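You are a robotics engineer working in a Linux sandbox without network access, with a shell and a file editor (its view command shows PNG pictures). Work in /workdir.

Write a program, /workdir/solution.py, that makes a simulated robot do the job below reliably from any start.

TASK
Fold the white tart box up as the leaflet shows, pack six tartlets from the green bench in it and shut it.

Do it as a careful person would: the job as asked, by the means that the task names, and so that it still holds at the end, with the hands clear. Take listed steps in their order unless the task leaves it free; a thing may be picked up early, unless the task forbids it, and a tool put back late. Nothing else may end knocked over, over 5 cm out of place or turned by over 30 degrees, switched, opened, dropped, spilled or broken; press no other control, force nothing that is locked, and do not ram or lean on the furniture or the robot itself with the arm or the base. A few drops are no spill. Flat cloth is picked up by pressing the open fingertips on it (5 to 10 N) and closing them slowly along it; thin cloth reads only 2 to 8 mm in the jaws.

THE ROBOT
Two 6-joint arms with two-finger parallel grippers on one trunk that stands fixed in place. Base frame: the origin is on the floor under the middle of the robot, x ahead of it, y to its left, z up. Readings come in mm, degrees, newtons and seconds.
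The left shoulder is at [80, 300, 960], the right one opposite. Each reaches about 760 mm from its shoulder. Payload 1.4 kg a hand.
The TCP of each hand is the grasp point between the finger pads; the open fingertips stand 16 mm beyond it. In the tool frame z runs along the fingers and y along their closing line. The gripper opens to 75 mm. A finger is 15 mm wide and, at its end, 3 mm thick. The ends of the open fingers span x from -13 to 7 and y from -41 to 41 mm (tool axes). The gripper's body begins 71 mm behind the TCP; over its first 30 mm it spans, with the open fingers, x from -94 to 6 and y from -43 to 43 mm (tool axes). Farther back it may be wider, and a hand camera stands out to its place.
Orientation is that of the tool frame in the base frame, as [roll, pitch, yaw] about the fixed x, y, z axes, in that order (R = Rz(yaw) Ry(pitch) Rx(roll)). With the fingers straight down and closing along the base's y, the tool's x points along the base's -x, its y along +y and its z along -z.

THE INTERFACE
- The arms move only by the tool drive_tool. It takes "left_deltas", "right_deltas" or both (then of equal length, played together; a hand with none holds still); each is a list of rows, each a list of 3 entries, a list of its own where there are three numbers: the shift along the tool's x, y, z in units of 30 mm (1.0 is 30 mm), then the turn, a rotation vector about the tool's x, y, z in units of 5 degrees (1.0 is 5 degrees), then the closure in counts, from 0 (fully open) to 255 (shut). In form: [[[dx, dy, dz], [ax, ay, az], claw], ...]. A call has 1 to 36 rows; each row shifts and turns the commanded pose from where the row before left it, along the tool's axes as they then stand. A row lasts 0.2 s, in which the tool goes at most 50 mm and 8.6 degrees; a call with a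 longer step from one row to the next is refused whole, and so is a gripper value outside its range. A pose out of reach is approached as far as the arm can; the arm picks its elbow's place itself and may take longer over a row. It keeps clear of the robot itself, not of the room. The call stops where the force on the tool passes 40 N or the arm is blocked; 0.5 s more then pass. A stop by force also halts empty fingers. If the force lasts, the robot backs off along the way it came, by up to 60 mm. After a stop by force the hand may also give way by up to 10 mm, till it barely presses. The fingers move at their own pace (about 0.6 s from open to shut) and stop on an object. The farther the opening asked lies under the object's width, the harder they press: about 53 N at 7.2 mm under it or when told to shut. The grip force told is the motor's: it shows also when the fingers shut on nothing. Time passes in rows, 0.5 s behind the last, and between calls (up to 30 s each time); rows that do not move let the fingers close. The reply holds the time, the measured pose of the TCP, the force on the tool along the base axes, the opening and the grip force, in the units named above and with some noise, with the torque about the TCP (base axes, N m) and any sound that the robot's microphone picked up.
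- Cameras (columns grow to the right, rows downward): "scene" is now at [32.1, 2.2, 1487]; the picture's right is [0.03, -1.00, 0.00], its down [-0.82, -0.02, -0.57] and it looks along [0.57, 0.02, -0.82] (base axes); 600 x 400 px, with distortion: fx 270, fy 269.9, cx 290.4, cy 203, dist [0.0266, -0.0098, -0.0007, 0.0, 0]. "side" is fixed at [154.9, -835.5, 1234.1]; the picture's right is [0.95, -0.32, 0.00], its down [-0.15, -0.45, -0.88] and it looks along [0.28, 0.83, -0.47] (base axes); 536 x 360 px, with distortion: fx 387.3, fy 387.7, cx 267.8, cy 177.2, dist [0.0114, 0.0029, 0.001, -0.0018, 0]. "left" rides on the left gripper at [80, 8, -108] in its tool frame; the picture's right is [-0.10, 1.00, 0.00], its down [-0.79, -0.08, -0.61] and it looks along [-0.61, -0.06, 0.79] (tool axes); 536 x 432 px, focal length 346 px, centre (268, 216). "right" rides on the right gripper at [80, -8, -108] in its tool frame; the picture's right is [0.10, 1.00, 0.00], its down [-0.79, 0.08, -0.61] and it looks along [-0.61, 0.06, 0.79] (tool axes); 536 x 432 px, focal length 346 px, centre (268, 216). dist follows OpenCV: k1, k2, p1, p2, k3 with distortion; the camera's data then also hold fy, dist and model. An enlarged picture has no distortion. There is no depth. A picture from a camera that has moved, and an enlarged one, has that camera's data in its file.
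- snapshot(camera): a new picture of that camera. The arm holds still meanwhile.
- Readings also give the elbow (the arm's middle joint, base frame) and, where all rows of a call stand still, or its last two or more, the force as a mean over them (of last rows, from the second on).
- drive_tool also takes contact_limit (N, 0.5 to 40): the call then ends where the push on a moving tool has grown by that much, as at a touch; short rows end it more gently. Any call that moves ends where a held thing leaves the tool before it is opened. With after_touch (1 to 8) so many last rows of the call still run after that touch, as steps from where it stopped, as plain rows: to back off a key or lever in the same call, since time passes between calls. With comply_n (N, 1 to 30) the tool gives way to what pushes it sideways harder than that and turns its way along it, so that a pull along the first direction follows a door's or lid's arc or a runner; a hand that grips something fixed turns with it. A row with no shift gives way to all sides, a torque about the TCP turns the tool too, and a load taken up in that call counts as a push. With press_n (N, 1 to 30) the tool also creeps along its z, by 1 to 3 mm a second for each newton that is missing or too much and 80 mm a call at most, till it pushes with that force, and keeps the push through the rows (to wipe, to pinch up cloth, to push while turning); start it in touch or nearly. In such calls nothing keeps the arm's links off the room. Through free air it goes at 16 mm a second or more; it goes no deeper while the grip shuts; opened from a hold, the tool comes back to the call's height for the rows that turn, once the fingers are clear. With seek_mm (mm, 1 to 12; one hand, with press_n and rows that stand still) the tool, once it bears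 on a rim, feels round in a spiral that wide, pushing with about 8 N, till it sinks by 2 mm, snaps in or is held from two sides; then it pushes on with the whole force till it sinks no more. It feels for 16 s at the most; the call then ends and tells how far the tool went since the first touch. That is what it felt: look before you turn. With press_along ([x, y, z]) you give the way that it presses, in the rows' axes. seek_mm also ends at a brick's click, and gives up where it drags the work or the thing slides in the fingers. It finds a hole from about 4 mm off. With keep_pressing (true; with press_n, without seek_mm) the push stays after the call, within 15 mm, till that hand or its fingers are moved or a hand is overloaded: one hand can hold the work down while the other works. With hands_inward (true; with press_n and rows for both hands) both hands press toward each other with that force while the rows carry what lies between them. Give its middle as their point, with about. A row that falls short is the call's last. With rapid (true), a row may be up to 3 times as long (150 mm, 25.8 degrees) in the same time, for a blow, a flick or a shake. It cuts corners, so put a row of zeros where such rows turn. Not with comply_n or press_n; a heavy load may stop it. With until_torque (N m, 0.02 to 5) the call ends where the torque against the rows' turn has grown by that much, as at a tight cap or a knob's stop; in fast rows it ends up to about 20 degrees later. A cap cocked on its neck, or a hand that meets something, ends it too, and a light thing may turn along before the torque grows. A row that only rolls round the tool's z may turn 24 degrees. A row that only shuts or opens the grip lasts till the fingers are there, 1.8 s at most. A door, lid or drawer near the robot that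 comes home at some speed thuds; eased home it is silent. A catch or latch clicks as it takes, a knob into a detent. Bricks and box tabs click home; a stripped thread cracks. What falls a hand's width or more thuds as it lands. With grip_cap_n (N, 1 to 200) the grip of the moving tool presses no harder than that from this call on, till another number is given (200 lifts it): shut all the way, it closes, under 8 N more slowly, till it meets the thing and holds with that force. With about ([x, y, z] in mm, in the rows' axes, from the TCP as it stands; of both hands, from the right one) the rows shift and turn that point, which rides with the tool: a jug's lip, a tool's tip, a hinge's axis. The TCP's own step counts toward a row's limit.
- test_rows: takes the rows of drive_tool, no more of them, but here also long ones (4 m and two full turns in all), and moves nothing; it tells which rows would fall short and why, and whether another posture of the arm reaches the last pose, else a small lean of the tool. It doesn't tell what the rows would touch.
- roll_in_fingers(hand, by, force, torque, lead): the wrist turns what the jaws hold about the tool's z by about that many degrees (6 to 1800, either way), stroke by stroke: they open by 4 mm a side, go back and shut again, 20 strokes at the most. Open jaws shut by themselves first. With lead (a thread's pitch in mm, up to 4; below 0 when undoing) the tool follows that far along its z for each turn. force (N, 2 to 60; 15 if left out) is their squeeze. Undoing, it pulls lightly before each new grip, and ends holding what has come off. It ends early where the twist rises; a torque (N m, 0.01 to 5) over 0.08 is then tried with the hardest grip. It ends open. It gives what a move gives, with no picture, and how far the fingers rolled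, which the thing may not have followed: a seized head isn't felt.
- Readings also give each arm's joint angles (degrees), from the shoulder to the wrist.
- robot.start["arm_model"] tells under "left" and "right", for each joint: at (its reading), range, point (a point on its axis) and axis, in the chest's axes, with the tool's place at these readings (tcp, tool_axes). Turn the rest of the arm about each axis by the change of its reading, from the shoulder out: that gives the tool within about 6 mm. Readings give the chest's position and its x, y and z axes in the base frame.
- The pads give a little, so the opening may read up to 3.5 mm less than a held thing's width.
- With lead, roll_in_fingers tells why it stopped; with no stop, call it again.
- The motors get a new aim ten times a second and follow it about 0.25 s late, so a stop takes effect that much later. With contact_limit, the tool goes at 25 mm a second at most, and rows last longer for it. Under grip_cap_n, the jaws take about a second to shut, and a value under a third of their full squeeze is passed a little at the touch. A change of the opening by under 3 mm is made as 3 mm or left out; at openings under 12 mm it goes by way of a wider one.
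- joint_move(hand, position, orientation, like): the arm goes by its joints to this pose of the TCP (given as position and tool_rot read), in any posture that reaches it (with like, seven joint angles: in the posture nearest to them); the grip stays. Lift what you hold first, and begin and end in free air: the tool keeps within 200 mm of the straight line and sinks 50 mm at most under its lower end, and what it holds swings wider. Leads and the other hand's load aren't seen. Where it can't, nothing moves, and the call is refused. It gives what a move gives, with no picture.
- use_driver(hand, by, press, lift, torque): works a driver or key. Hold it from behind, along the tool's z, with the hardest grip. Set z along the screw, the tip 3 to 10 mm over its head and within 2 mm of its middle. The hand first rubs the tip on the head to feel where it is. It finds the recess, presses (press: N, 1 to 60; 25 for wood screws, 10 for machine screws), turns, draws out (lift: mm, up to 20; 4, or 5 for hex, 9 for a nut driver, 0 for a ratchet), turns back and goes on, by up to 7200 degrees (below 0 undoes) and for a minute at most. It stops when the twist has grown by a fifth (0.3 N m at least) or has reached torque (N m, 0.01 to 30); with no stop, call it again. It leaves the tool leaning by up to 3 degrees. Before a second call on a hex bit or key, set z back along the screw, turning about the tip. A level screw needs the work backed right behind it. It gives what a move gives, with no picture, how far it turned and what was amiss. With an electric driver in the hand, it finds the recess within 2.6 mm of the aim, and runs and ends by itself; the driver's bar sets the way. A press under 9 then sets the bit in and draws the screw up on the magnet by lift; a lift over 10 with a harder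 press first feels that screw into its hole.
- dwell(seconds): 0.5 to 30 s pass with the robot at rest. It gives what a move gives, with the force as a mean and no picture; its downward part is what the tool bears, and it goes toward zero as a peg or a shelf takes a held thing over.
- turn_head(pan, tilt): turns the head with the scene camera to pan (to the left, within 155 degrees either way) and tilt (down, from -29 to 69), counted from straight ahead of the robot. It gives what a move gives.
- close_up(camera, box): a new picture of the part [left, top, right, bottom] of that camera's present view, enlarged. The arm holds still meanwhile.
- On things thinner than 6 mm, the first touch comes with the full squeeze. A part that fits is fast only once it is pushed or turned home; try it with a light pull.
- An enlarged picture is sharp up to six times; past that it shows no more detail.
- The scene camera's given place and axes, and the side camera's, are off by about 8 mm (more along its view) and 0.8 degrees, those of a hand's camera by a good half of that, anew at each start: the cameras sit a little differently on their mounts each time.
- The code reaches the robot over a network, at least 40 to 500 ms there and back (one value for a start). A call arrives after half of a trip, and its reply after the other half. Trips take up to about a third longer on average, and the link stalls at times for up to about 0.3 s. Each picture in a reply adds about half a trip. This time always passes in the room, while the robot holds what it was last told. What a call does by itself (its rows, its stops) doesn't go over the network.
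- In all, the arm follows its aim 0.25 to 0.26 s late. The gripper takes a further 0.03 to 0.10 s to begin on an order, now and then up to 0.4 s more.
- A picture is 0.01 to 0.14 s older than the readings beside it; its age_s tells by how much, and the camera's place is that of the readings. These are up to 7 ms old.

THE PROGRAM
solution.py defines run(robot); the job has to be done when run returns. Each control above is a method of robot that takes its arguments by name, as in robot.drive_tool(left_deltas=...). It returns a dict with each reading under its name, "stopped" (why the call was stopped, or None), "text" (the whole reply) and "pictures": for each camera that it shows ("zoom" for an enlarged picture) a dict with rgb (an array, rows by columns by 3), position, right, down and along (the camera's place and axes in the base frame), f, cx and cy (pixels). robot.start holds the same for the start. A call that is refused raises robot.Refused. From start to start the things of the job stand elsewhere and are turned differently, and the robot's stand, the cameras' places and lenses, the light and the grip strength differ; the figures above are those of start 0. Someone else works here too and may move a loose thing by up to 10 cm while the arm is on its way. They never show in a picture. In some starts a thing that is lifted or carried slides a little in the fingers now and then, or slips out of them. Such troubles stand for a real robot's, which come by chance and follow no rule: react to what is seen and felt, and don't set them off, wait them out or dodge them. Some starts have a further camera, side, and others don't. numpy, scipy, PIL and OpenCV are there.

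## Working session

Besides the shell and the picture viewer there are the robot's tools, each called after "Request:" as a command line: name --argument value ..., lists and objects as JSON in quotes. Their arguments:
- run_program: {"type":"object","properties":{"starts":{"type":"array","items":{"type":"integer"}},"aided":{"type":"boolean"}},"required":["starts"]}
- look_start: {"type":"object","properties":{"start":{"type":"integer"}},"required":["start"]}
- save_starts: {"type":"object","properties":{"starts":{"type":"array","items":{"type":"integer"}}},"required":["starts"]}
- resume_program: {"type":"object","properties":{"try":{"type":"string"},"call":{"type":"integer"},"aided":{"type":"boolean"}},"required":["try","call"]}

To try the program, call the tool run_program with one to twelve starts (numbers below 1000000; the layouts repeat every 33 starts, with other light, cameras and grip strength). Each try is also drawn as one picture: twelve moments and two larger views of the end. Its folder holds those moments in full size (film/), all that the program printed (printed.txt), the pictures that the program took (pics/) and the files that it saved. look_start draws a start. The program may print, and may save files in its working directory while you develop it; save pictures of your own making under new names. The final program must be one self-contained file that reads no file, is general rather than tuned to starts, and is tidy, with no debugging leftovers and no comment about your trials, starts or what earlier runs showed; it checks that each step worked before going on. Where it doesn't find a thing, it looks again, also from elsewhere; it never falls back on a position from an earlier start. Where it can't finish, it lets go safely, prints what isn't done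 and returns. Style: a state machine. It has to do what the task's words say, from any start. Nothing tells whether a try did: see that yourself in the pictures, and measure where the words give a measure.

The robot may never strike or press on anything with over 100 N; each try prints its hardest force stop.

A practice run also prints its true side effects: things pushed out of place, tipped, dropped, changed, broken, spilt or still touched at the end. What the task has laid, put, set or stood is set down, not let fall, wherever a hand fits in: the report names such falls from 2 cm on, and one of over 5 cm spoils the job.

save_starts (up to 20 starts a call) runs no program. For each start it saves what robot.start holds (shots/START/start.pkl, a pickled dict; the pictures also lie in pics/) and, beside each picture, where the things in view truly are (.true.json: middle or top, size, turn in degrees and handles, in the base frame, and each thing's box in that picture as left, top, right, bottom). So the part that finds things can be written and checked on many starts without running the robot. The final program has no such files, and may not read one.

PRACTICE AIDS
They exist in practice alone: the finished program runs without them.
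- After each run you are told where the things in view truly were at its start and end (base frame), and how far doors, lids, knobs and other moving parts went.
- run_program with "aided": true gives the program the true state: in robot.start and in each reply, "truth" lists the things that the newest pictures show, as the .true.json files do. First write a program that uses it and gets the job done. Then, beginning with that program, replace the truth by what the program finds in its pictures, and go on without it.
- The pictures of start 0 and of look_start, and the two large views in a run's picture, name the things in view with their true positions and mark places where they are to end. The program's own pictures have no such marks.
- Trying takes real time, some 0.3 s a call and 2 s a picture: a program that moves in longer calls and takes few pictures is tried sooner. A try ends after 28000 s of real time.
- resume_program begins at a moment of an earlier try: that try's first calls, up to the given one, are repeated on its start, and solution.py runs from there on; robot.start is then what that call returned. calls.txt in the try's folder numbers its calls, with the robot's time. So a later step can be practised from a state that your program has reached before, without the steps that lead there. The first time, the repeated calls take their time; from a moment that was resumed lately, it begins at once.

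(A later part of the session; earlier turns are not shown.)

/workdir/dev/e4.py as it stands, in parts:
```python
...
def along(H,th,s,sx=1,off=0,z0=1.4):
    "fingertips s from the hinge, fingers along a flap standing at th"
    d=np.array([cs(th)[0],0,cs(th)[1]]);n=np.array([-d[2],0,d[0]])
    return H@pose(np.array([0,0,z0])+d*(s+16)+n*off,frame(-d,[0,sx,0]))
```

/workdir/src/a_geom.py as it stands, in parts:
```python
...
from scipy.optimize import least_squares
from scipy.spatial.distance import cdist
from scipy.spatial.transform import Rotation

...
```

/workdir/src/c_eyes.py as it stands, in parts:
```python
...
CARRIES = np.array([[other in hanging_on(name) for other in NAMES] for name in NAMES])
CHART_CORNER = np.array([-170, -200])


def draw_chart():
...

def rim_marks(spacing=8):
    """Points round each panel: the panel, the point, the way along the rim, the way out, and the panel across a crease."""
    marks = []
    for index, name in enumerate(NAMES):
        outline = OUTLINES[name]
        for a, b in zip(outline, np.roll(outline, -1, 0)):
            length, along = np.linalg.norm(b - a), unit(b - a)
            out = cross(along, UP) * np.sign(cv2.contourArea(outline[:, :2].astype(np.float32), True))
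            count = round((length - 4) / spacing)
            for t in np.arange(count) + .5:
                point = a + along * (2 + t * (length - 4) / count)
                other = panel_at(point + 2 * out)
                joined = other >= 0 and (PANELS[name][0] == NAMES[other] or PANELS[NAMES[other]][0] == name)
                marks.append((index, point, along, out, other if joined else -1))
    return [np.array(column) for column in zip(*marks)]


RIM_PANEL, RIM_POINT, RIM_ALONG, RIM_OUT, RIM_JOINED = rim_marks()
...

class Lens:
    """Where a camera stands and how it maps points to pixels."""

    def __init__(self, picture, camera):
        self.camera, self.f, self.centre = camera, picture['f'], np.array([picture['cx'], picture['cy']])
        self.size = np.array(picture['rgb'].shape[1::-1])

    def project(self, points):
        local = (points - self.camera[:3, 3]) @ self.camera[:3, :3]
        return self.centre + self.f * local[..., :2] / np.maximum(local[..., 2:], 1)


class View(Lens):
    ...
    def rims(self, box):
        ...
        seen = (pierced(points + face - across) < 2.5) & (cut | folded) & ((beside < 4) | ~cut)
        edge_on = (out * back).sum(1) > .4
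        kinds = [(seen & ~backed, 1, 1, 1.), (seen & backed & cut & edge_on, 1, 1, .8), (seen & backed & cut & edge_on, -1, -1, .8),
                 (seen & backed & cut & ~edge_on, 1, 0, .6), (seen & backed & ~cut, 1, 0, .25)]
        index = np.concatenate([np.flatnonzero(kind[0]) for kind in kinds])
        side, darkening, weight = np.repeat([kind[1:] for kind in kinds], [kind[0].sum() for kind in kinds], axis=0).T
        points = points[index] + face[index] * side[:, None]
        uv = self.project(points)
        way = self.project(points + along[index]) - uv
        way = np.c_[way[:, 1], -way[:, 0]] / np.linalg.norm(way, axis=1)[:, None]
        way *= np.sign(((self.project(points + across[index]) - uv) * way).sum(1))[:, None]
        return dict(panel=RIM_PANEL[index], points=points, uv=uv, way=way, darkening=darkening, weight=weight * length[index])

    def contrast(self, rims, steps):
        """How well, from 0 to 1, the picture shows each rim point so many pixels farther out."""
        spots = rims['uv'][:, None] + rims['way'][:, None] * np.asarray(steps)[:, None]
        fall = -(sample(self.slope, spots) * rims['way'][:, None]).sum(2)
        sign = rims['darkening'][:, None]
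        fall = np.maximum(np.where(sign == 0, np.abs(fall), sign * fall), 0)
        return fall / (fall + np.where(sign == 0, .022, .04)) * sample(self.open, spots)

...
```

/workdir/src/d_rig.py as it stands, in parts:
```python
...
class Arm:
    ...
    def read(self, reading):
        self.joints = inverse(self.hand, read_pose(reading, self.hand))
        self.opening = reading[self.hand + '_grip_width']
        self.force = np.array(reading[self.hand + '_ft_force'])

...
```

```bash
cd /workdir; cat src/g_fold.py
```

```text
# ------------------------------------------------------------------ folding

SIDES = ('near side', 'far side')
WINGS = ('far wing', 'near wing')
LOCKED = {'front wall': 90, 'wall top': 83, 'inner wall': 97, 'near side': 89.5, 'far side': 89.5, 'near front ear': 90, 'far front ear': 90}
# The way of the leading fingertip that rolls the front wall over: inward of the crease, height, tilt, opening.
RAISE = [(-135, 40, 52, 0), (-124, 9, 52, 0), (-71, 9, 52, 0), (-65, 24, 52, 0), (-54, 42, 53, 10), (-39, 56, 54, 22), (-23, 64, 55, 30),
         (-6, 68, 55, 34), (12, 67, 52, 38)]
ROLL = [(24, 62, 44, 46), (33, 50, 28, 47), (35, 40, 12, 46), (32, 30, 0, 42)]
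SQUEEZE = [(28, 31, 0, 32), (22, 31, 0, 25), (16, 30, 0, 18), (10, 30, 0, 10)]


class Folding(Hands):
    """The leaflet's steps. Card springs back, so each crease is taken well past where it is to stand, and held there."""

    def work_place(self):
        return lying(min(max(self.edge + 68, 365), np.interp(-215, PLAN_Y, self.left.fence) - 165), -215, 180)

    def packing_place(self):
        return lying(max(self.edge + 105, 400), -150, 168)

    def prise(self, name, lifts, spots, span, inset):
        """Lifts a panel that lies on the bench: the jaws take it from its crease to its edge, and the hand tips inward."""
        arm, crease, angle = self.right, self.box.crease(name), self.box.angles[name]
        forces = (21, 14) if angle < 15 else (13, 10)
        extent = span * cos(angle) + CARD / 2 * sin(angle)
        width = min(extent + inset + 10, OPEN)
        level = -np.degrees(CARD / width) - .9
        other, things = self.other(arm), self.standing(*hanging_on(name))

        def most_tilt(choice):
            T = crease @ astride(level, -inset, width, *choice)
            room = arm.leeway([T, T @ shift(z=-55), shift(x=-14) @ T], width, other, things)
            if room <= 3:
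                return None
            tilt = next((k for k in range(5, 60, 5) if arm.room(crease @ astride(k, -inset, extent, *choice), extent, other, things) <= 3), 60)
            return tilt - 5, min(room, 10)

        def score(choice):
            found = most_tilt(choice)
            return found and sum(found) - .2 * abs(choice[1]) - .02 * abs(choice[0])

        choice = best([(a, lean, flip) for a in spots for lean in (0, -15, 15) for flip in (1, -1)], score, 'lifting the ' + name)
        tilt = most_tilt(choice)[0]
        log('prise', name, angle, choice, tilt)
        T, height = crease @ astride(level, -inset, width, *choice), span * sin(angle)
        self.approach(arm, T @ shift(z=-height - 40), T @ shift(z=-height - 12), width)
        self.expect(self.box.bent({lifts: max(angle + 5, 20)}), lifts)
        T = shift(z=-3) @ T
        self.move(arm, T @ shift(z=-8), rest=0)
        self.move(arm, [T, (T, None, -forces[0] * UP)], step=5)
        self.move(arm, T, width=0, rest=5, grip_cap_n=15)
        held = arm.opening
        self.show(arm, 'held')
        if held > extent - 8:
            inner = -inset + (width - held) / 2
            self.move(arm, [(shift(z=-3) @ crease @ astride(k, inner, held, *choice), 0, -np.interp(k, [20, 45], forces) * UP)
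                            for k in np.r_[np.arange(level + 4, tilt, 4), tilt]], rest=0, twist=9, grip_cap_n=15, yielding=True)
        self.show(arm, 'tilted')
        self.move(arm, [(shift(z=6) @ arm.aim, None, (0, 0, 0)), (shift(z=10) @ arm.aim, min(arm.opening + 16, OPEN))],
                  width=min(arm.opening + 4, OPEN), grip_cap_n=200, yielding=True)
        self.move(arm, T @ shift(z=-55), twist=8, rest=0)

    def plan_pinch(self, name, place):
        """How to close the jaws on a side that stands a little open, and how far it can be folded with the box at place."""
        arm, crease, angle, span = self.right, self.box.crease(name), self.box.angles[name], WIDTHS[name]
        moved, other, plans = self.box.moved(place).crease(name), self.other(arm), []
        for ahead in 0, 12, 24, 34, 44, 52, 58:
            start = angle + ahead
            if angle < 15 or start > max(95, angle):
                continue
            lowest = max(5 * cos(ahead) / sin(angle), (4 + (span * sin(ahead) + 11) * cos(start)) / sin(start))
            for choice in [(a, lean, flip) for a in (0, -40, 40) for lean in (0, -15, 15, -30, 30) for flip in (1, -1)]:
                overlap = min(span * cos(ahead) - lowest - .12 * abs(choice[1]), 26)
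                if overlap < 13:
                    continue
                closing = [jaws_at_edge(crease, span, start, skew, overlap, choice) for skew in np.linspace(ahead, 0, 8)]
                entry = closing[0][0]
                room = arm.leeway([entry, entry @ shift(z=-45), closing[-1]], closing[0][1] + 19, other)
                if room <= 3:
                    continue
                top = next((a for a in range(80, 155, 5) if arm.room(moved @ along_panel(a, span - overlap, *choice), 3, other) <= 3), 155) - 5
                if top >= 120:
                    value = top + min(room, 10) + .5 * min(overlap, 20) - .2 * ahead - .15 * abs(choice[1]) - .03 * abs(choice[0])
                    plans.append((value, (start, top, closing, (span - overlap, *choice))))
        return max(plans, key=lambda plan: plan[0])[1] if plans else None

    def raise_side(self, name):
        """Prises a side up till the jaws can pinch it; pinched, it takes the box to its work place and is folded."""
        arm, place = self.right, self.work_place()
        plan = self.plan_pinch(name, place)
        if plan is None:
            return self.prise(name, name, (0, -40, 40), WIDTHS[name], 6)
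        start, top, closing, grip = plan
        log('fold', name, start, top, np.round(grip))
        here, there, upright = self.box.crease(name), self.box.moved(place).crease(name), max(start, 80)

        def arc(crease, first, last, count):
            return [crease @ along_panel(a, *grip) for a in np.linspace(first, last, count)]

        poses, widths = zip(*closing)
        self.approach(arm, poses[0] @ shift(z=-45), poses[0] @ shift(z=-30), widths[0] + 19)
        self.expect(self.box.bent({name: sprung(upright)}), name)
        self.move(arm, poses[0], step=6)
        self.move(arm, [(poses[0], widths[0] + 8)] + list(zip(poses[:1] + poses, widths + (0,))), rest=3, yielding=True)
        self.check_pinch(arm, name)
        self.expect(self.box.moved(place).bent({name: sprung(top) + 3}), *hanging_on(name))
        self.move(arm, arc(here, start, upright, 6) + arc(there, upright, upright, 1), step=14, twist=5)
        self.move(arm, arc(there, upright, top, 10), twist=8)
        self.take(self.robot.dwell(seconds=12))
        self.show(arm, 'top')
        self.move(arm, arc(there, top, 83, 9), twist=8)
        self.let_go(arm, 30, -50 * arm.aim[:3, 2])

    def ear_pose(self, name, angle, side_angle, flip, lean):
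        crease = self.box.bent({PANELS[name][0]: side_angle}).crease(name)
        upward = np.sign(crease[2, 1])
        return crease @ along_panel(angle, 41, upward * 29, (90 + lean) * upward, flip)

    def plan_ear(self, name, target, sides):
        """How to pinch an ear from above and turn it to target, and the poses that this takes."""
        arm, angle = self.right, self.box.angles[name]

        def poses(choice):
            ahead, *grip = choice
            return [self.ear_pose(name, a, *grip) @ shift(z=z)
                    for a, z in [(a, 0) for a in np.linspace(angle + ahead, target, 9)] + [(85, -40), (angle + ahead, -50)]]

        def score(choice):
            room = arm.leeway(poses(choice), 20)
            return min(room, 10) - .1 * choice[0] - .2 * abs(choice[1] - 86) - .15 * abs(choice[3]) if room > 2.5 else None

        choice = best([(ahead, side, flip, lean) for ahead in (0, 12, 24) for side in sides for flip in (1, -1) for lean in (0, -12, 12)],
                      score, 'folding the ' + name)
        log(name, angle, choice, score(choice))
        return choice, poses(choice)

    def fold_ear(self, name, choice, target, seconds):
        """Turns an ear about its upright crease, while the other hand holds the box."""
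        arm, angle, side = self.right, self.box.angles[name], PANELS[name][0]
        ahead, *grip = choice
        T = self.ear_pose(name, angle + ahead, *grip)
        entry = pose(self.ear_pose(name, angle + ahead / 3, (self.box.angles[side] + grip[0]) / 2, *grip[1:])[:3, 3], T[:3, :3])
        width = 26 + abs(self.box.angles[side] - grip[0]) * .6 + ahead * .7
        self.approach(arm, entry @ shift(z=-50), entry @ shift(z=-30), width, confirm=False)
        self.move(arm, entry, step=6)
        self.move(arm, (T, 0), step=3, rest=3, yielding=True)
        self.check_pinch(arm, name)
        rest = sprung(target) + seconds / 4
        self.expect(self.box.bent({name: rest}), name, side)
        self.move(arm, [self.ear_pose(name, a, *grip) for a in np.linspace(angle + ahead, target, 21)], twist=8)
        self.take(self.robot.dwell(seconds=seconds))
        self.show(arm, 'top')
        self.move(arm, [self.ear_pose(name, a, *grip) for a in np.linspace(target, rest, 10)], twist=8)
        self.let_go(arm, 26, -45 * arm.aim[:3, 2])

    def fold_front_ear(self, name):
        if self.bring(self.work_place(), SIDES):
            return
        choice, poses = self.plan_ear(name, 150, (78, 86))
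        spots = [(x, -152, CARD) for x in ((35, 0, -30) if name == 'far front ear' else (-60, -30, 0))]
        T = self.plan_press(self.left, apply(self.box.place, spots), self.right.sweep(poses, 20))
        self.press(self.left, T, 10)
        self.look()
        self.fold_ear(name, choice, 150, 5)
        self.release(self.left)

    def fold_back_ear(self, name):
        if self.bring(self.work_place(), SIDES):
            return
        choice, poses = self.plan_ear(name, 155, (90,))
        walls = [wall for wall in (*SIDES, 'front wall') if wall != PANELS[name][0]]
        self.grip(*self.plan_grip([self.left], walls, [(self.box.place, self.right.sweep(poses, 10))]))
        self.look()
        self.fold_ear(name, choice, 155, 15)
        self.let_go(self.left, 24, 50 * UP)

    def start_inner_wall(self):
        if not self.bring(self.work_place(), SIDES):
            self.prise('wall top', 'inner wall', (-25, 0, 25), 52, 2)

    def hold_upright(self, name, rival):
        """Stands the jaws astride a side, one fingertip pressing the floor down. Gives the move that sets the side upright."""
        arm, crease, span = self.right, self.box.crease(name), WIDTHS[name]
        things = self.standing(*hanging_on(name))
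        inset, tilt = min(50, OPEN - 10 - span * cos(self.box.angles[name])), 8
        width = CARD / 2 + inset * cos(tilt) + span * cos(95 - tilt)

        def score(choice):
            T = crease @ astride(tilt, -inset, OPEN, *choice)
            room = min(arm.room(T, OPEN, rival, things), arm.room(T @ shift(z=-75), OPEN))
            return min(room, 12) - .05 * abs(choice[1]) - .1 * abs(choice[0]) if room > 3 else None

        choice = best([(a, lean, flip) for a in (0, -20, -40) for lean in (0, -15, 15, -28, 28, -40, 40) for flip in (1, -1)],
                      score, 'holding the ' + name)
        log('hold', choice, score(choice))
        T, clear = shift(z=-2) @ crease @ astride(tilt, -inset, OPEN, *choice), span / cos(choice[1])
        self.approach(arm, T @ shift(z=-clear - 25), T @ shift(z=-clear - 10), OPEN)
        self.move(arm, [T @ shift(z=-12), T, (T, None, -14 * UP)], step=8, rest=0)
        self.show(arm, 'hold')
        return shift(z=-2) @ crease @ astride(tilt, -inset, width, *choice), width

    def roll_front(self):
        """The left hand shovels the front wall up, rolls the inner wall over the ears and squeezes the two together."""
        if self.bring(self.work_place(), SIDES):
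            return
        left, right = self.left, self.right

        def path(points, lean):
            return [(self.box.crease('front wall') @ leading_tip(*point, 47, lean, 1), point[3]) for point in points]

        def score(lean):
            room = left.leeway(path(RAISE + ROLL + SQUEEZE, lean), None, None, tartlet_balls(self.tartlets))
            return min(room, 10) - .2 * abs(lean - 21) if room > 3 else None

        lean = best([15, 18, 21, 24, 27, 30], score, 'the front wall')
        log('roll', lean, score(lean))
        upright = self.hold_upright('far side', left.sweep(path(RAISE + ROLL, lean), None))
        self.look()
        axes = self.box.crease('front wall')[:3, :3]
        raising = [(*item, axes @ unit([-point[1], 0, -point[0]]) * 1.5) for item, point in zip(path(RAISE, lean), RAISE)]
        self.approach(left, raising[0][0], raising[0][0], 0, confirm=False)
        self.expect(self.box.bent({'front wall': 48, 'wall top': 25, 'inner wall': 62}), *hanging_on('front wall'))
        self.move(left, path(RAISE[1:3], lean), step=9)
        self.move(left, raising[3:-1], step=9, twist=4, yielding=True)
        self.show(left, 'up')
        self.move(right, upright, step=2)
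        self.move(left, raising[-1:], step=9, twist=4, yielding=True)
        for item, point in zip(path(ROLL, lean), ROLL):
            for _ in range(4):
                self.track(left, [item], 16, step=9, twist=4, yielding=True)
                if left.pose[2, 3] - left.aim[2, 3] < 6 or point[2] > 20:
                    break
            self.show(left, 'roll')
        self.move(left, left.aim, push=-4 * UP, yielding=True)
        self.move(right, right.aim, width=upright[1] + 7, yielding=True)
        for item in path(SQUEEZE, lean):
            self.move(left, [item], step=9, rest=2, yielding=True)
        self.move(left, left.aim, width=0, push=(0, 0, 0), rest=4, yielding=True)
        self.check_pinch(left, 'rolled wall', 14)
        self.let_go(right, OPEN, -70 * right.aim[:3, 2])
        self.mark('squeezed')
        self.lock_front()

    def lock_front(self):
        """The right hand presses on the rolled wall's top while the left one works the inner wall till both tabs click home."""
        left, right, crease = self.left, self.right, self.box.crease('front wall')
        other = self.other(right)

        def place(choice):
            along, roll, lean = choice
            return fingertips(apply(crease, [-1, along, 56]), crease[:3, :3] @ heading(roll), crease[:3, :3] @ [0, sin(lean), -cos(lean)])

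        def score(choice):
            room = right.leeway([place(choice), shift(z=40) @ place(choice)], 0, other)
            return min(room, 8) - .02 * abs(choice[0]) - 3 * abs(sin(choice[1])) - .2 * choice[2] if room > 2 else None

        T = place(best([(a, roll, lean) for a in (-55, -70, -85) for roll in range(0, 360, 30) for lean in (0, 8)], score, 'the wall top'))
        self.expect(self.box.bent(LOCKED))
        self.move(right, right.aim, width=0, rest=2)
        self.press(right, T, 20, confirm=False)
        for attempt in range(8):
            if attempt % 2 == 0:
                self.move(right, right.aim, push=-18 * UP, rest=0)
            self.move(left, left.aim, width=0, rest=5, grip_cap_n=200 if attempt % 2 else 5, yielding=True)
            self.move(right, right.aim, push=-28 * UP, rest=2)
            self.show(right, 'pressed')
            self.move(left, left.aim, width=12.5, rest=4, grip_cap_n=200, yielding=True)
            self.show(left, 'eased')
            if self.clicks > 1:
                break
            if attempt == 0:
                self.move(left, shift(z=BENCH + 13 - apply(left.pose, [0, 0, TIP])[2]) @ left.aim, step=6, yielding=True)
        self.release(right)
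        self.let_go(left, 26, 55 * UP)

    def raise_back(self):
        """Rolls the tray over its back crease while the lid lies on the bench, and sets it down again."""
        if self.bring(self.work_place(), SIDES):
            return
        arm, box = self.right, self.box
        hinge = box.crease('back wall')

        def poses(choice, angles):
            slide, wall, *grip = choice
            T = box.crease(wall) @ along_panel(90, 28, 0, *grip)
            return [hinge @ shift(-slide * a / 90, 0, -min(a / 8, 4)) @ spin([0, 1, 0], a) @ invert(hinge) @ T for a in angles]

        def score(choice):
            room = arm.leeway(poses(choice, range(0, 91, 15)), 9, self.other(arm))
            return min(room, 12) - .1 * abs(choice[2]) - .02 * choice[0] if room > 3 else None

        choice = best([(slide, wall, lean, flip) for slide in (60, 120) for wall in SIDES for lean in (-30, -15, 15, 30) for flip in (1, -1)],
                      score, 'raising the back wall')
        log('back', choice, score(choice))
        self.grip(arm, poses(choice, [0])[0])
        self.expect(box.bent({'back wall': 39}), 'back wall')
        arm.way_down = arm.aim
        self.move(arm, poses(choice, np.linspace(0, 90, 19)), step=14, twist=5)
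        self.take(self.robot.dwell(seconds=20))
        self.show(arm, 'top')
        self.move(arm, poses(choice, np.linspace(90, 0, 19)), step=14, twist=5)
        self.let_go(arm, 24, 50 * UP)

    def plan_lid_fold(self, box, name, target, rival=None):
        """How the right hand pinches a wing from its upper end, or the flap from its edge: its pose by the panel's angle."""
        arm, start = self.right, box.angles[name]

        def place(choice, angle, part):
            _, tilt, along, lean, flip = choice
            crease = box.bent({'back wall': box.angles['back wall'] + tilt * part}).crease(name)
            return crease @ along_panel(angle, 22 if name == 'flap' else 29, along, lean, flip)

        def poses(choice):
            path = [place(choice, np.interp(t, [0, 1], [start + choice[0], target]), t) for t in np.linspace(0, 1, 7)]
            return path + [path[0] @ shift(z=-50), place(choice, sprung(target), 0) @ shift(z=-45)]

        def score(choice):
            room = arm.leeway(poses(choice), 20, rival)
            return min(room, 10) - .15 * choice[0] - .06 * abs(choice[1]) - .02 * abs(choice[2]) if room > 3 else None

        if name == 'flap':
            grips = [(tilt, along, lean, flip) for tilt in (0, -15, -30) for along in (0, -40, 40) for lean in (0, -25, 25) for flip in (1, -1)]
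        else:
            up = 1 if name == 'near wing' else -1
            grips = [(tilt, up * 38, up * lean, up) for tilt in (0, 15, 30) for lean in (72, 62, 82)]
        choice = best([(ahead, *grip) for ahead in (0, 15, 30) for grip in grips], score, 'folding the ' + name)
        log(name, choice, score(choice))
        return choice[0], lambda angle, part: place(choice, angle, part), poses(choice)

    def fold_on_lid(self, name, target, seconds):
        """Folds a wing or the flap, while the left hand holds the tray."""
        arm, start = self.right, self.box.angles[name]
        ahead, place, _ = self.plan_lid_fold(self.box, name, target, self.other(arm))
        entry = pose(place(start + ahead / 3, 0)[:3, 3], place(start + ahead, 0)[:3, :3])
        self.approach(arm, entry @ shift(z=-50), entry @ shift(z=-32), 30 + .7 * ahead, confirm=False)
        self.move(arm, entry, step=6)
        self.move(arm, (place(start + ahead, 0), 0), step=3, rest=3, yielding=True)
        self.check_pinch(arm, name)
        rest = sprung(target) + seconds / 5
        self.expect(self.box.bent({name: rest}), name)
        self.move(arm, [place(np.interp(t, [0, 1], [start + ahead, target]), t) for t in np.linspace(0, 1, 20)], twist=8)
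        self.take(self.robot.dwell(seconds=seconds))
        self.show(arm, 'top')
        self.move(arm, [place(np.interp(t, [0, 1], [rest, target]), t) for t in np.linspace(1, 0, 10)], twist=8)
        self.let_go(arm, 30, -45 * arm.aim[:3, 2])
        self.park(arm)

    def fold_wings(self, names):
        """The left hand turns the tray and tips it forward, which brings the wings within the right hand's reach."""
        if apart(self.box.place, self.packing_place())[0] > 20 and self.bring(self.work_place(), SIDES):
            return
        tipped = lying(max(self.edge + 110, 432), -160, 125) @ shift(y=-80) @ spin([1, 0, 0], 15) @ shift(y=80)
        swept = np.vstack([self.right.sweep(self.plan_lid_fold(self.box.moved(tipped), name, 157)[2], 20) for name in names])
        self.grip(*self.plan_grip([self.left], ['front wall'], [(tipped, swept), (self.packing_place(), None)]))
        self.carry(self.left, tipped)
        for name in names:
            self.look(lifted=True)
            self.fold_on_lid(name, 157, 30)
        self.look(lifted=True)
        self.carry(self.left, self.packing_place())
        self.let_go(self.left, 24, 50 * UP)

    def fold_flap(self):
        if self.bring(self.packing_place(), ['front wall']):
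            return
        swept = self.right.sweep(self.plan_lid_fold(self.box, 'flap', 110)[2], 20)
        self.grip(*self.plan_grip([self.left], ['front wall'], [(self.box.place, swept)]))
        self.look()
        self.fold_on_lid('flap', 110, 1)
        self.let_go(self.left, 24, 50 * UP)
```

```bash
cd /workdir; cat src/h_pack.py src/i_shut.py src/j_job.py; cat dev/lab.py dev/x.py dev/mk.sh dev/relook.py dev/last.sh
```

```text
# ------------------------------------------------------------------ the tartlets

SLOTS = np.array([(x, y, 0.) for y in (27, -31) for x in (-58, 0, 58)])
TARTLET_GRIP = 3.5
PICK_WIDTH, PLACE_WIDTH = 66., 58.


def round_tartlet(spot, ground, tilt, way):
    """The hand's pose round a tartlet: the fingers lean out by tilt along the heading way, and close level."""
    z = heading(way) * sin(tilt) - UP * cos(tilt)
    height = 5 + TIP * cos(tilt) + 7 * sin(tilt)
    return pose([*spot, ground + 14] - z * (height - 14) / cos(tilt), frame(z, -heading(way)))


class Packing(Folding):
    """Moving tartlets: out of the blank's way, and into the tray."""

    def in_tray(self, spot):
        x, y, _ = apply(invert(self.box.place), [*spot, BENCH])
        return self.box.angles['front wall'] > 80 and abs(x) < 100 and abs(y) < 76

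    def ground(self, spot):
        return BENCH + CARD * self.in_tray(spot)

    def slots(self):
        return apply(self.box.place, SLOTS)[:, :2]

    def seated(self, spot):
        return cdist([spot], self.slots()).min() < 9

    def in_the_way(self, spot, margin=0):
        x, y = self.work_place()[:2, 3]
        return spot[0] < x + 230 + margin and spot[1] < y + 260 + margin

    def around(self, spot):
        """Balls on the box and on all tartlets but this one."""
        card = self.box.points()
        card = card[card[:, 2] > BENCH + 8]
        return np.vstack([np.c_[card, np.full(len(card), 2.)], tartlet_balls([other for other in self.tartlets if other is not spot])])

    def plan_hold(self, arm, spot, tilt, width, things):
        """The hand's best heading round a tartlet at spot, and the room that it has there. Its balls are larger than the fingers."""
        other, slim = self.other(arm), things - [0, 0, 0, 9]

        def room(way):
            T = round_tartlet(spot, self.ground(spot), tilt, way)
            return min(arm.leeway([T, shift(z=25) @ T, shift(z=65) @ T], width, other, slim), 8)

        outward = bearing(spot - arm_base(arm.hand)[:2])
        return max((room(outward + swing) - abs(swing) / 400, outward + swing) for swing in range(-110, 111, 10))

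    def plan_transfer(self, spot, targets):
        """The arm, tilt and headings with which a tartlet is best taken to one of the targets; None if there are none."""
        things, plans = self.around(spot), []
        for arm in self.left, self.right:
            for tilt in 0, 8, 16, 24, 31, 38, 43, 47, 50:
                room, way = self.plan_hold(arm, spot, tilt, PLACE_WIDTH if self.in_tray(spot) else PICK_WIDTH, things)
                for rank, target in enumerate(targets if room > 1 else []):
                    room_there, way_there = self.plan_hold(arm, target, tilt, PLACE_WIDTH, things)
                    if room_there > 1.5:
                        plans.append((min(room, room_there, 5) - tilt / 30 - rank / 5, (arm, tilt, spot, way, target, way_there)))
        for _, plan in sorted(plans, key=lambda plan: -plan[0])[:12]:
            with suppress(Setback):
                self.carrying_path(*plan, things)
                return plan
        return None

    def free_spots(self, spot):
        """A few places on the bench, handy for the left arm, where a tartlet is in nothing's way."""
        taken = np.vstack([self.box.points()[:, :2]] + [other for other in self.tartlets if other is not spot])
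        grid = [np.array([x, y]) for x in np.arange(self.edge + 45, 600, 20) for y in np.arange(40, 420, 20.)]
        free = [place for place in grid if self.on_bench(place, 40) and not self.in_the_way(place, 35) and cdist([place], taken).min() > 80]
        free.sort(key=lambda place: np.linalg.norm(place - spot) / 3 + abs(np.linalg.norm(place - arm_base('left')[:2]) - 400))
        return free[:24:4]

    def carrying_path(self, arm, tilt, spot, way, target, way_there, things):
        """Poses from spot to target, each between them as low as lets the hand and the tartlet pass the things."""
        start, goal = round_tartlet(spot, self.ground(spot), tilt, way), round_tartlet(target, self.ground(target) + 1, tilt, way_there)
        other, load = self.other(arm), tartlet_balls([spot], self.ground(spot))
        load[:, :3] = apply(invert(start), load[:, :3])
        line = [blend(start, goal, t) for t in np.linspace(0, 1, int(apart(start, goal)[0] / 14) + 2)]

        def clear(T):
            balls = np.vstack([arm.balls(T, 50), np.c_[apply(T, load[:, :3]), load[:, 3]]])
            return arm.room(T, 50, other) > .8 and gap_between(balls, things) > 4

        def lift(T):
            for z in range(14, 125, 5):
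                if clear(shift(z=z) @ T):
                    return z
            raise Setback('there is no clear way for the tartlet')

        return [start] + [shift(z=z) @ T for z, T in zip(maximum_filter1d([lift(T) for T in line], 5), line)] + [goal]

    def sight_tartlet(self, arm, spot, ground):
        """Where the hand's own camera sees the tartlet that should be at spot."""
        view, _ = self.hand_view(arm)
        seen = tartlets_in(view, spot[0] + np.arange(-60, 60.), spot[1] + np.arange(-60, 60.), ground)
        nearest = min(seen, key=lambda other: np.linalg.norm(other - spot), default=None)
        log(' sight', spot, None if nearest is None else nearest - spot)
        if nearest is None or np.linalg.norm(nearest - spot) > 14:
            raise Setback('the tartlet is not where it was')
        return nearest

    def transfer(self, arm, tilt, spot, way, target, way_there):
        """Picks a tartlet up with a light grip, carries it low and sets it down."""
        log('transfer', arm.hand, tilt, spot, way, target, way_there)
        things, ground = self.around(spot), self.ground(spot)
        hover = shift(z=62 if self.in_tray(spot) else 42) @ round_tartlet(spot, ground, tilt, way)
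        self.reach(arm, hover, PLACE_WIDTH if self.in_tray(spot) else PICK_WIDTH)
        self.settle(arm)
        spot = self.sight_tartlet(arm, spot, ground)
        start, *path, goal = self.carrying_path(arm, tilt, spot, way, target, way_there, things)
        self.move(arm, [shift(z=24) @ start, start], step=7)
        self.settle(arm)
        self.move(arm, start, width=0, rest=9, grip_cap_n=TARTLET_GRIP)
        self.show(arm, 'picked')
        if not 40 < arm.opening < 54:
            raise Setback('the jaws did not close on the tartlet')
        arm.way_down = path[-1:] + [goal]
        self.move(arm, path, step=16, twist=5)
        if arm.opening < 40:
            raise Setback('the tartlet slipped out')
        self.settle(arm)
        self.move(arm, goal, step=7)
        self.show(arm, 'set')
        self.let_go(arm, PLACE_WIDTH, 62 * UP)

    def make_room(self):
        """Takes a tartlet from where the box is to be folded to a free part of the bench."""
        spots = sorted((spot for spot in self.tartlets if self.in_the_way(spot)), key=lambda spot: -spot[1])
        for spot in spots:
            if plan := self.plan_transfer(spot, self.free_spots(spot)):
                return self.transfer(*plan)
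        raise Setback('no hand can take the tartlets out of the way')

    def pack(self):
        """Puts one more tartlet into its place in the tray; one that is too far off is first brought nearer."""
        if not any(map(self.in_tray, self.tartlets)) and self.bring(self.packing_place(), ['front wall']):
            return
        loose = sorted((spot for spot in self.tartlets if not self.seated(spot)),
                       key=lambda spot: (not self.in_tray(spot), np.linalg.norm(spot - arm_base('left')[:2])))
        for relay in False, True:
            for spot in loose:
                others = [other for other in self.tartlets if other is not spot]
                slots = [slot for slot in self.slots() if cdist([slot], others).min() > 50]
                if plan := self.plan_transfer(spot, self.free_spots(spot) if relay else slots):
                    return self.transfer(*plan)
        raise Setback('no hand can bring another tartlet to the box')

# ------------------------------------------------------------------ shutting

SHUT = {'back wall': 89, 'lid': 91, 'flap': 88}
AJAR = {'back wall': 52, 'lid': 38}


class Shutting(Packing):
    """The right hand pushes the lid over, and the left one steers the flap in behind the front wall."""

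    def plan_tips(self, arm, crease, points, what, rival=None):
        """The best way to lead a fingertip through points (inward, height, tilt, opening) of a crease's frame."""
        def score(choice):
            room = arm.leeway([(crease @ leading_tip(*point, *choice), point[3]) for point in points], None, rival)
            return min(room, 10) - .1 * abs(choice[1]) - .05 * abs(choice[0]) if room > 3 else None

        choice = best([(along, lean, flip) for along in (0, -30, 30) for lean in (0, -12, 12, -24, 24, -36, 36) for flip in (1, -1)], score, what)
        log(what, choice, score(choice))
        return [crease @ leading_tip(*point, *choice) for point in points]

    def push_lid_over(self):
        left, right, back = self.left, self.right, self.box.crease('back wall')
        onward = -back[:3, 0]
        arc = [(45 * sin(a) - 4.4 * cos(a), 49.6 + 45 * cos(a) + 4.4 * sin(a), 45, 56) for a in (0, 15, 30, 45, 58, 70, 70)]
        path = self.plan_tips(right, back, [(-205, 130, 45, 56), (-150, 80, 45, 56), (-80, 90, 45, 56)] + arc, 'pushing the lid over')
        stop = self.plan_tips(left, self.box.crease('front wall'), [(-45, 70, 60, 0), (-20, 41, 60, 0), (-4, 39, 60, 0)],
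                              'backing the front wall', right.sweep(path, 56))
        self.approach(left, stop[0], stop[1], 0)
        self.move(left, stop[2], step=6)
        self.reach(right, path[0], 56)
        self.expect(self.box.bent({'back wall': 90, 'lid': 61}), 'back wall', 'lid')
        self.move(right, path[1:3], step=15)
        self.move(right, path[3], step=15, push=2 * onward)
        self.move(left, left.aim, push=-2 * onward)
        self.track(right, path[4:], 7, step=8)
        self.move(right, right.aim, push=right.push - onward * (right.push @ onward - .5))
        self.move(left, stop[0], push=(0, 0, 0), rest=0)
        self.show(right, 'over')

    def shut(self):
        left, right = self.left, self.right
        if self.bring(self.packing_place(), ['front wall']):
            return
        self.push_lid_over()
        self.look()
        self.mark('lid')
        front = self.box.crease('front wall')
        x, _, z = apply(invert(front) @ self.box.crease('flap') @ spin([0, -1, 0], self.box.angles['flap']), [22, 0, -CARD / 2])
        log('flap at', x, z)
        points = [(-x - 40, z + 30, 55, 0), (-x - 8, z + 8, 55, 0), (-x, z, 55, 0), (18, 97, 57, 0), (27, 90, 60, 0), (25, 78, 60, 0),
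                  (21, 68, 60, 0), (-25, 72, 60, 0), (-15, 110, 45, 0), (30, 100, 45, 0), (30, 53, 45, 0)]
        path = self.plan_tips(left, front, points, 'tucking the flap in', self.other(left))
        self.approach(left, path[0], path[1], 0, confirm=False)
        self.box = self.box.bent(AJAR)
        self.expect(self.box.bent(SHUT), 'back wall', 'lid')
        self.track(left, path[2:7], 7, step=6)
        self.show(left, 'tucked')
        self.track(right, [shift(z=-drop) @ right.aim for drop in (6, 12, 15)], 12)
        self.show(right, 'down')
        self.move(left, path[7], push=(0, 0, 0))
        self.move(left, path[8:10], step=15, rest=0)
        self.move(left, [path[10], (path[10], None, -3 * UP)], step=8)
        self.show(left, 'pressed')
        self.move(right, right.aim @ shift(z=-50), push=(0, 0, 0))
        self.release(left)

# ------------------------------------------------------------------ the job as a state machine

State = namedtuple('State', 'goal reached action tries')


class Job(Shutting):
    """In each state the robot looks, and acts till it sees the state's goal reached; then it goes on to the next state."""

    def __init__(self, robot):
        super().__init__(robot)
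        self.state, self.tries, self.surveyed, self.informed = 0, 0, False, False

    def states(self):
        def folding(name, least, action, tries):
            return State(f'folding the {name}', lambda: self.box.angles[name] >= least, action, tries)

        def slack_wings():
            return [name for name in WINGS if self.box.angles[name] < 88]

        return [
            State('finding the box and the tartlets', lambda: self.surveyed, self.survey, 5),
            State('making room for the box', lambda: not any(map(self.in_the_way, self.tartlets)), self.make_room, 12),
            *[folding(name, 73, partial(self.raise_side, name), 12) for name in SIDES],
            *[folding(name, 68, partial(self.fold_front_ear, name), 6) for name in ('far front ear', 'near front ear')],
            folding('inner wall', 13, self.start_inner_wall, 6),
            State('locking the front wall', lambda: self.clicks > 1 and self.box.angles['front wall'] > 82, self.roll_front, 5),
            *[folding(name, 78, partial(self.fold_back_ear, name), 6) for name in ('far back ear', 'near back ear')],
            folding('back wall', 30, self.raise_back, 5),
            State('folding the wings', lambda: not slack_wings(), lambda: self.fold_wings(slack_wings()), 6),
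            folding('flap', 45, self.fold_flap, 6),
            State('packing the six tartlets', lambda: sum(map(self.seated, self.tartlets)) == 6, self.pack, 26),
            State('shutting the box', lambda: self.box.angles['back wall'] + self.box.angles['lid'] > 175, self.shut, 6),
        ]

    def survey(self):
        self.aim_head()
        self.find_blank()
        self.calibrate()
        if len(self.tartlets) != 6:
            raise Setback('six tartlets are not to be seen')
        self.surveyed = True

    def observe(self):
        for arm in self.right, self.left:
            self.park(arm)
        if self.surveyed:
            self.look()
            self.find_tartlets()
        self.informed = True

    def recover(self):
        """Sets down what the hands hold, lets go and backs off."""
        for arm in self.right, self.left:
            if arm.way_down is not None and arm.opening > 1:
                with suppress(Setback, self.robot.Refused):
                    self.move(arm, arm.way_down, push=(0, 0, 0), step=12, twist=4)
            if arm.pose[2, 3] < BENCH + 150:
                with suppress(Setback, self.robot.Refused):
                    arm.goal = arm.joints.copy()
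                    self.let_go(arm, min(arm.opening + 12, OPEN), -50 * arm.aim[:3, 2])
            arm.way_down = None

    def work(self):
        states = self.states()
        while self.state < len(states):
            state = states[self.state]
            if self.informed and state.reached():
                self.state, self.tries = self.state + 1, 0
                self.mark(state.goal)
            elif self.tries == state.tries:
                print('Not done:', '; '.join(state.goal for state in states[self.state:]))
                return
            else:
                self.tries += 1
                try:
                    if not self.informed:
                        self.observe()
                    if not state.reached():
                        self.informed = False
                        state.action()
                        self.observe()
                except (Setback, self.robot.Refused) as trouble:
                    print(f'Setback in {state.goal}: {trouble}')
                    self.trouble(trouble)
                    self.recover()
        print('The box is folded, packed and shut.')

import pickle,zlib,time
LOG = open('log.txt', 'w')
np.set_printoptions(precision=1, suppress=True, linewidth=200)
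def log(*a):
    print(*[round(float(x),1) if isinstance(x,(float,np.floating)) else x for x in a], file=LOG); LOG.flush()
RESUME=None;TRACE=12
def short(k): return ''.join(x[0] for x in k.split())
class Counter:
    def __init__(s,robot,n): s._r=robot; s.n=n; s.start=robot.start; s.Refused=robot.Refused; s.known={}; s.B=None; s.tilt=0; s.tarts=[]; s.t=0; s.note(robot.start)
    def note(s,r):
        s.t=r.get('time',s.t)
        for t in r.get('truth',[]):
            if 'now' in t and 'tart box' in t['name']:
                s.known[t['name'][15:].replace('right','near').replace('left','far').replace('lid wing','wing').replace('lid flap','flap').replace('tuck ','')]=t['now']
            if t['name']=='white tart box': s.B=pose([t['centre'][0],t['centre'][1],750],turn(UP,t['yaw'])) if t['tilt']<6 else pose(t['centre'],turn(UP,t['yaw'])@turn([1,0,0],t['tilt']))@shift(z=-1.4); s.tilt=t['tilt']
        ta=[t['centre']+[t['tilt']] for t in r.get('truth',[]) if t['name']=='tartlet']
        if len(ta)==6: s.tarts=ta
        if r.get('stopped'): log('  !!',r['stopped'][:150])
        for l in r.get('text','').split('\n'):
            if any(k in l for k in('sound','hear','click','short','thud')): log('  !!',l[:160])
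    def __getattr__(s,k):
        f=getattr(s._r,k)
        def g(**kw):
            s.n+=1; B=s.B; r=f(**kw); s.note(r)
            if 'pictures' in r and r['pictures']: s.pic=list(r['pictures'].values())[0]
            if B is not None and np.linalg.norm(s.B[:3,3]-B[:3,3])>TRACE: log('  ~moved',(s.B[:2,3]-B[:2,3]).round(),k,where())
            return r
        return g
def where(tb=None):
    import traceback
    return [f.name+':'+str(f.lineno) for f in (traceback.extract_tb(tb) if tb else traceback.extract_stack()) if f.name not in('g','send','move','run','main','<module>','withdraw','where','<lambda>','work') and 'solution' in f.filename][-3:]
KINDS=('Arm','Box','Lens')
def dump(o):
    if type(o).__name__ in KINDS: return (type(o).__name__,{k:dump(v) for k,v in o.__dict__.items()})
    return o
def undump(o):
    if isinstance(o,tuple) and len(o)==2 and isinstance(o[0],str) and o[0] in KINDS:
        x=object.__new__(globals()[o[0]]); x.__dict__.update({k:undump(v) for k,v in o[1].items()}); return x
    return o
class Lab:
    "mixin for experiments: compares with the truth, marks for resuming"
    G=np.eye(4);verbose=False;watch=()
    def __init__(s,robot):
        s.marks={};s.looks=[];s.t0=time.time()
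        if RESUME:
            d=pickle.loads(zlib.decompress(RESUME[1])); s.robot=Counter(robot,RESUME[0]); s.robot.known,s.robot.B,s.robot.tarts=d.pop('_truth')
            s.__dict__.update({k:undump(v) for k,v in d.items()}); s.reading=robot.start
        else: super().__init__(Counter(robot,0))
    def mark(s,name):
        d={k:dump(v) for k,v in s.__dict__.items() if k not in('robot','marks','reading','looks','result','t0','verbose','watch','setbacks','sightings')}; d['_truth']=(s.robot.known,s.robot.B,s.robot.tarts)
        s.marks[s.robot.n]=(s.robot.n,zlib.compress(pickle.dumps(d))); pickle.dump(s.marks,open('marks.pkl','wb')); log(f'@{s.robot.n}',name,f't={s.robot.t:.0f}/{time.time()-s.t0:.0f}')
    def trouble(s,e):
        log('SETBACK',str(e)[:110],where(e.__traceback__),s.truth());s.setbacks=getattr(s,'setbacks',0)+1
        if s.setbacks>s.patience: raise SystemExit('patience')
    patience=3
    def truth(s):
        R=s.robot
        if R.B is None: return ''
        return f"box{R.B[:2,3].round()} y{bearing(R.B[:,0])%360:.0f} t{R.tilt:.0f} "+' '.join(f"{short(k)}={v:.0f}" for k,v in R.known.items() if (k in s.unsure or k in s.watch))
    def show(s,arm,tag=''):
        B=invert(s.box.place if s.robot.B is None else s.G@s.robot.B); M=arm.pose; w=arm.opening
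        log('   >',tag,arm.hand[0],'tips',apply(B@M,[0,w/2,16]).round(),apply(B@M,[0,-w/2,16]).round() if w>4 else '','err',(B[:3,:3]@(M[:3,3]-arm.aim[:3,3])).round(),'F',(B[:3,:3]@arm.force).round(),'w',w,'g',round(s.reading[arm.hand+'_gripper_force']),s.truth())
    def adjust(s):
        super().adjust()
        if s.robot.B is not None: s.G=s.box.place@invert(s.robot.B)
    def report(s,view,box,agreed,shown,lifted):
        R=s.robot;T=None if R.B is None else Box(s.G@R.B,dict(R.known))
        pic={**R.pic,'rgb':cv2.imencode('.png',R.pic['rgb'])[1]}
        s.looks.append(dict(n=R.n,pic=pic,camera=view.camera,open=np.packbits(view.open>0),guess=dump(s.box),before=dump(s.before),unsure=s.unsure,lifted=lifted,truth=dump(T),found=dump(box)))
        pickle.dump(s.looks,open('looks.pkl','wb'))
        names=[k for k in NAMES if k in s.unsure or (T and abs(T.angles[k]-box.angles[k])>4)]
        log(f' {"conf" if lifted=="confirm" else "look"}{R.n} {agreed/(shown+10):.2f}',box.place[:2,3].round(),round(bearing(box.place[:,0])%360),'e',offset(T.place,box.place)[[0,1,5]].round() if T else '',
            ' '.join(f"{short(k)}={box.angles[k]:.0f}"+(f"({T.angles[k]:.0f})" if T else '') for k in names))

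def run(robot):
    s=X(robot)
    try: s.main()
    except (Exception,SystemExit) as e: log('FAILED',repr(e)[:200],where(e.__traceback__))
class X(Lab,Job):
    def main(s): s.work()
#!/bin/sh
# usage: mk.sh [run_start call]  -> builds solution.py from src + lab + x.py
cd /workdir; python3 - "$@" <<'PY'
import sys,pickle,glob
src=''.join(open(f).read() for f in sorted(glob.glob('src/[a-y]_*.py')))+open('dev/lab.py').read()
if len(sys.argv)>2:
    d=glob.glob(f'runs/{sys.argv[1]}*')[0];m=pickle.load(open(d+'/marks.pkl','rb'))[int(sys.argv[2])];src+=f'\nRESUME={m!r}\n';print(d[5:],m[0])
src+=open('dev/x.py').read();open('solution.py','w').write(src);compile(src,'solution.py','exec')
PY
# offline re-evaluation of saved looks: relook.py [-show n] run-prefixes
exec(open('/workdir/dev/vis.py').read())
exec(open('/workdir/dev/lab.py').read().replace("open('log.txt', 'w')","sys.stdout"))
def load(L):
    p=dict(L['pic']);p['rgb']=cv2.imdecode(p['rgb'],1);v=View(p,L['camera']);v.open=np.unpackbits(L['open'])[:v.open.size].reshape(v.open.shape).astype(np.float32)
    s=object.__new__(Sight);s.box,s.before,s.unsure=undump(L['guess']),undump(L['before']),L['unsure'];s.fixed=()
    return s,v,undump(L['truth'])
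def looks(*prefixes):
    for pre in prefixes:
        for d in sorted(glob.glob(f'/workdir/runs/{pre}*')):
            for L in pickle.load(open(d+'/looks.pkl','rb')): yield d[14:],L
def redo(L):
    s,v,T=load(L);lifted=L['lifted'] is True
    return s,v,T,max((s.match(v,g,28,(-4,0,4),lifted) for g in (s.box,s.before) if g),key=lambda f:f[0])
if __name__=='__main__' and len(sys.argv)>1:
    errs=[]
    for d,L in looks(*sys.argv[1:]):
        if L['lifted']=='confirm' or not L['unsure'] or L['truth'] is None: continue
        s,v,T,(a,sh,b)=redo(L)
        if apart(T.place,s.box.place)[0]>60 and a<0: continue
        e=[(short(k),round(b.angles[k]),round(T.angles[k])) for k in s.unsure];errs+=[abs(x-y) for _,x,y in e]
        if max(abs(x-y) for _,x,y in e)>2: print(d,L['n'],f'{a/(sh+10):.2f}',e)
    print(len(errs),np.mean(errs))
#!/bin/sh
# last.sh [run prefix] [grep -v pattern]
cd /workdir; r=${1:-$(ls runs | tail -1 | cut -c1-3)}; for d in runs/${r}*; do echo "== $d"; sed 's/  */ /g; s/\[ /[/g; s/ \]/]/g; s/\.\([] ]\)/\1/g' $d/log.txt | grep -v -E "${2:-^XXX}" | cut -c1-220; done
```

```bash
cd /workdir; cat dev/vis.py; time python3 dev/relook.py 084 087; python3 - <<'E'
import re
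s=open('src/c_eyes.py').read()
old=s[s.index("        way = self.project(points + along[index]) - uv\n"):s.index("    def contrast(")]
new='''        way = self.project(points + RIM_SPACING * along[index]) - uv
        spacing = np.linalg.norm(way, axis=1)[:, None]
        way = np.c_[way[:, 1], -way[:, 0]] / spacing
        way *= np.sign(((self.project(points + across[index]) - uv) * way).sum(1))[:, None]
        weight = weight * length[index] / crowding(uv, way, spacing, darkening)
        return dict(panel=RIM_PANEL[index], points=points, uv=uv, way=way, darkening=darkening, weight=weight)

'''
s=s.replace(old,new)
s=s.replace("def rim_marks(spacing=8):","def rim_marks():").replace("round((length - 4) / spacing)","round((length - 4) / RIM_SPACING)")
s=s.replace("CHART_CORNER = np.array([-170, -200])\n","CHART_CORNER = np.array([-170, -200])\nRIM_SPACING = 8.\n")
s=s.replace('''class Lens:''','''def crowding(uv, way, spacing, darkening):
    """How many rims lie on the same edge of the picture as each rim point."""
    i, j = cKDTree(uv).query_pairs(np.percentile(spacing, 90) + 1, output_type='ndarray').T
    step, facing = uv[j] - uv[i], (way[i] * way[j]).sum(1)
    beside, ahead = (step * way[i]).sum(1), (step[:, 0] * way[i, 1] - step[:, 1] * way[i, 0]) / spacing[i, 0]
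    share = np.clip(2 - np.abs(beside) / 2.5, 0, 1) * np.clip(1 - np.abs(ahead), 0, 1)
    share *= (np.abs(facing) > .9) & (facing * darkening[i] * darkening[j] >= 0)
    return 1 + np.bincount(np.r_[i, j], np.r_[share, share], len(uv))


class Lens:''')
open('src/c_eyes.py','w').write(s)
s=open('src/a_geom.py').read()
s=s.replace("from scipy.spatial.distance import cdist\n","from scipy.spatial import cKDTree\nfrom scipy.spatial.distance import cdist\n")
open('src/a_geom.py','w').write(s)
E
time python3 dev/relook.py 084 087
```

```text
import glob,sys,pickle,time,json
exec(''.join(open(f).read() for f in sorted(glob.glob('/workdir/src/[a-y]_*.py'))))
np.set_printoptions(precision=1,suppress=True,linewidth=200)
def overlay(v,box,scale=1):
    im=np.clip(np.exp(v.colour)-8,0,255).astype(np.uint8)[...,::-1].copy();im=(im*(.6+.4*v.open[...,None])).astype(np.uint8)
    im=cv2.resize(im,None,fx=scale,fy=scale,interpolation=cv2.INTER_CUBIC);r=v.rims(box)
    for uv,d,w in zip(r['uv'],r['darkening'],r['weight']):
        cv2.circle(im,tuple(int(x) for x in ((uv+.5)*scale-.5).round()),1,{1:(0,0,255),-1:(255,0,0),0:(0,255,255)}[int(d)],-1)
    return im
def tile(ims,cols,out='/workdir/m.png'):
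    H=max(i.shape[0] for i in ims);W=max(i.shape[1] for i in ims);M=np.zeros((H*((len(ims)+cols-1)//cols),W*min(cols,len(ims)),3),np.uint8)
    for k,i in enumerate(ims): M[k//cols*H:k//cols*H+i.shape[0],k%cols*W:k%cols*W+i.shape[1]]=i
    cv2.imwrite(out,M)
def loadpic(f):
    p=json.load(open(f[:-4]+'.json'));p['rgb']=cv2.imread(f)[...,::-1].copy();return p
084_start6 141 0.44 [('ns', 71, 82), ('nfe', -2, -1), ('nbe', -3, -1)]
087_start0 277 0.40 [('fw', 81, 90), ('wt', 92, 81), ('iw', 76, 98)]
087_start0 327 0.39 [('fw', 81, 90), ('wt', 96, 81), ('iw', 73, 98)]
38 3.236842105263158
087_start0 277 0.43 [('fw', 90, 90), ('wt', 69, 81), ('iw', 101, 98)]
087_start0 327 0.43 [('fw', 90, 90), ('wt', 74, 81), ('iw', 97, 98)]
38 1.0789473684210527
real	0m50.117s
user	0m49.644s
sys	0m0.229s

real	0m50.856s
user	0m50.746s
sys	0m0.136s
```

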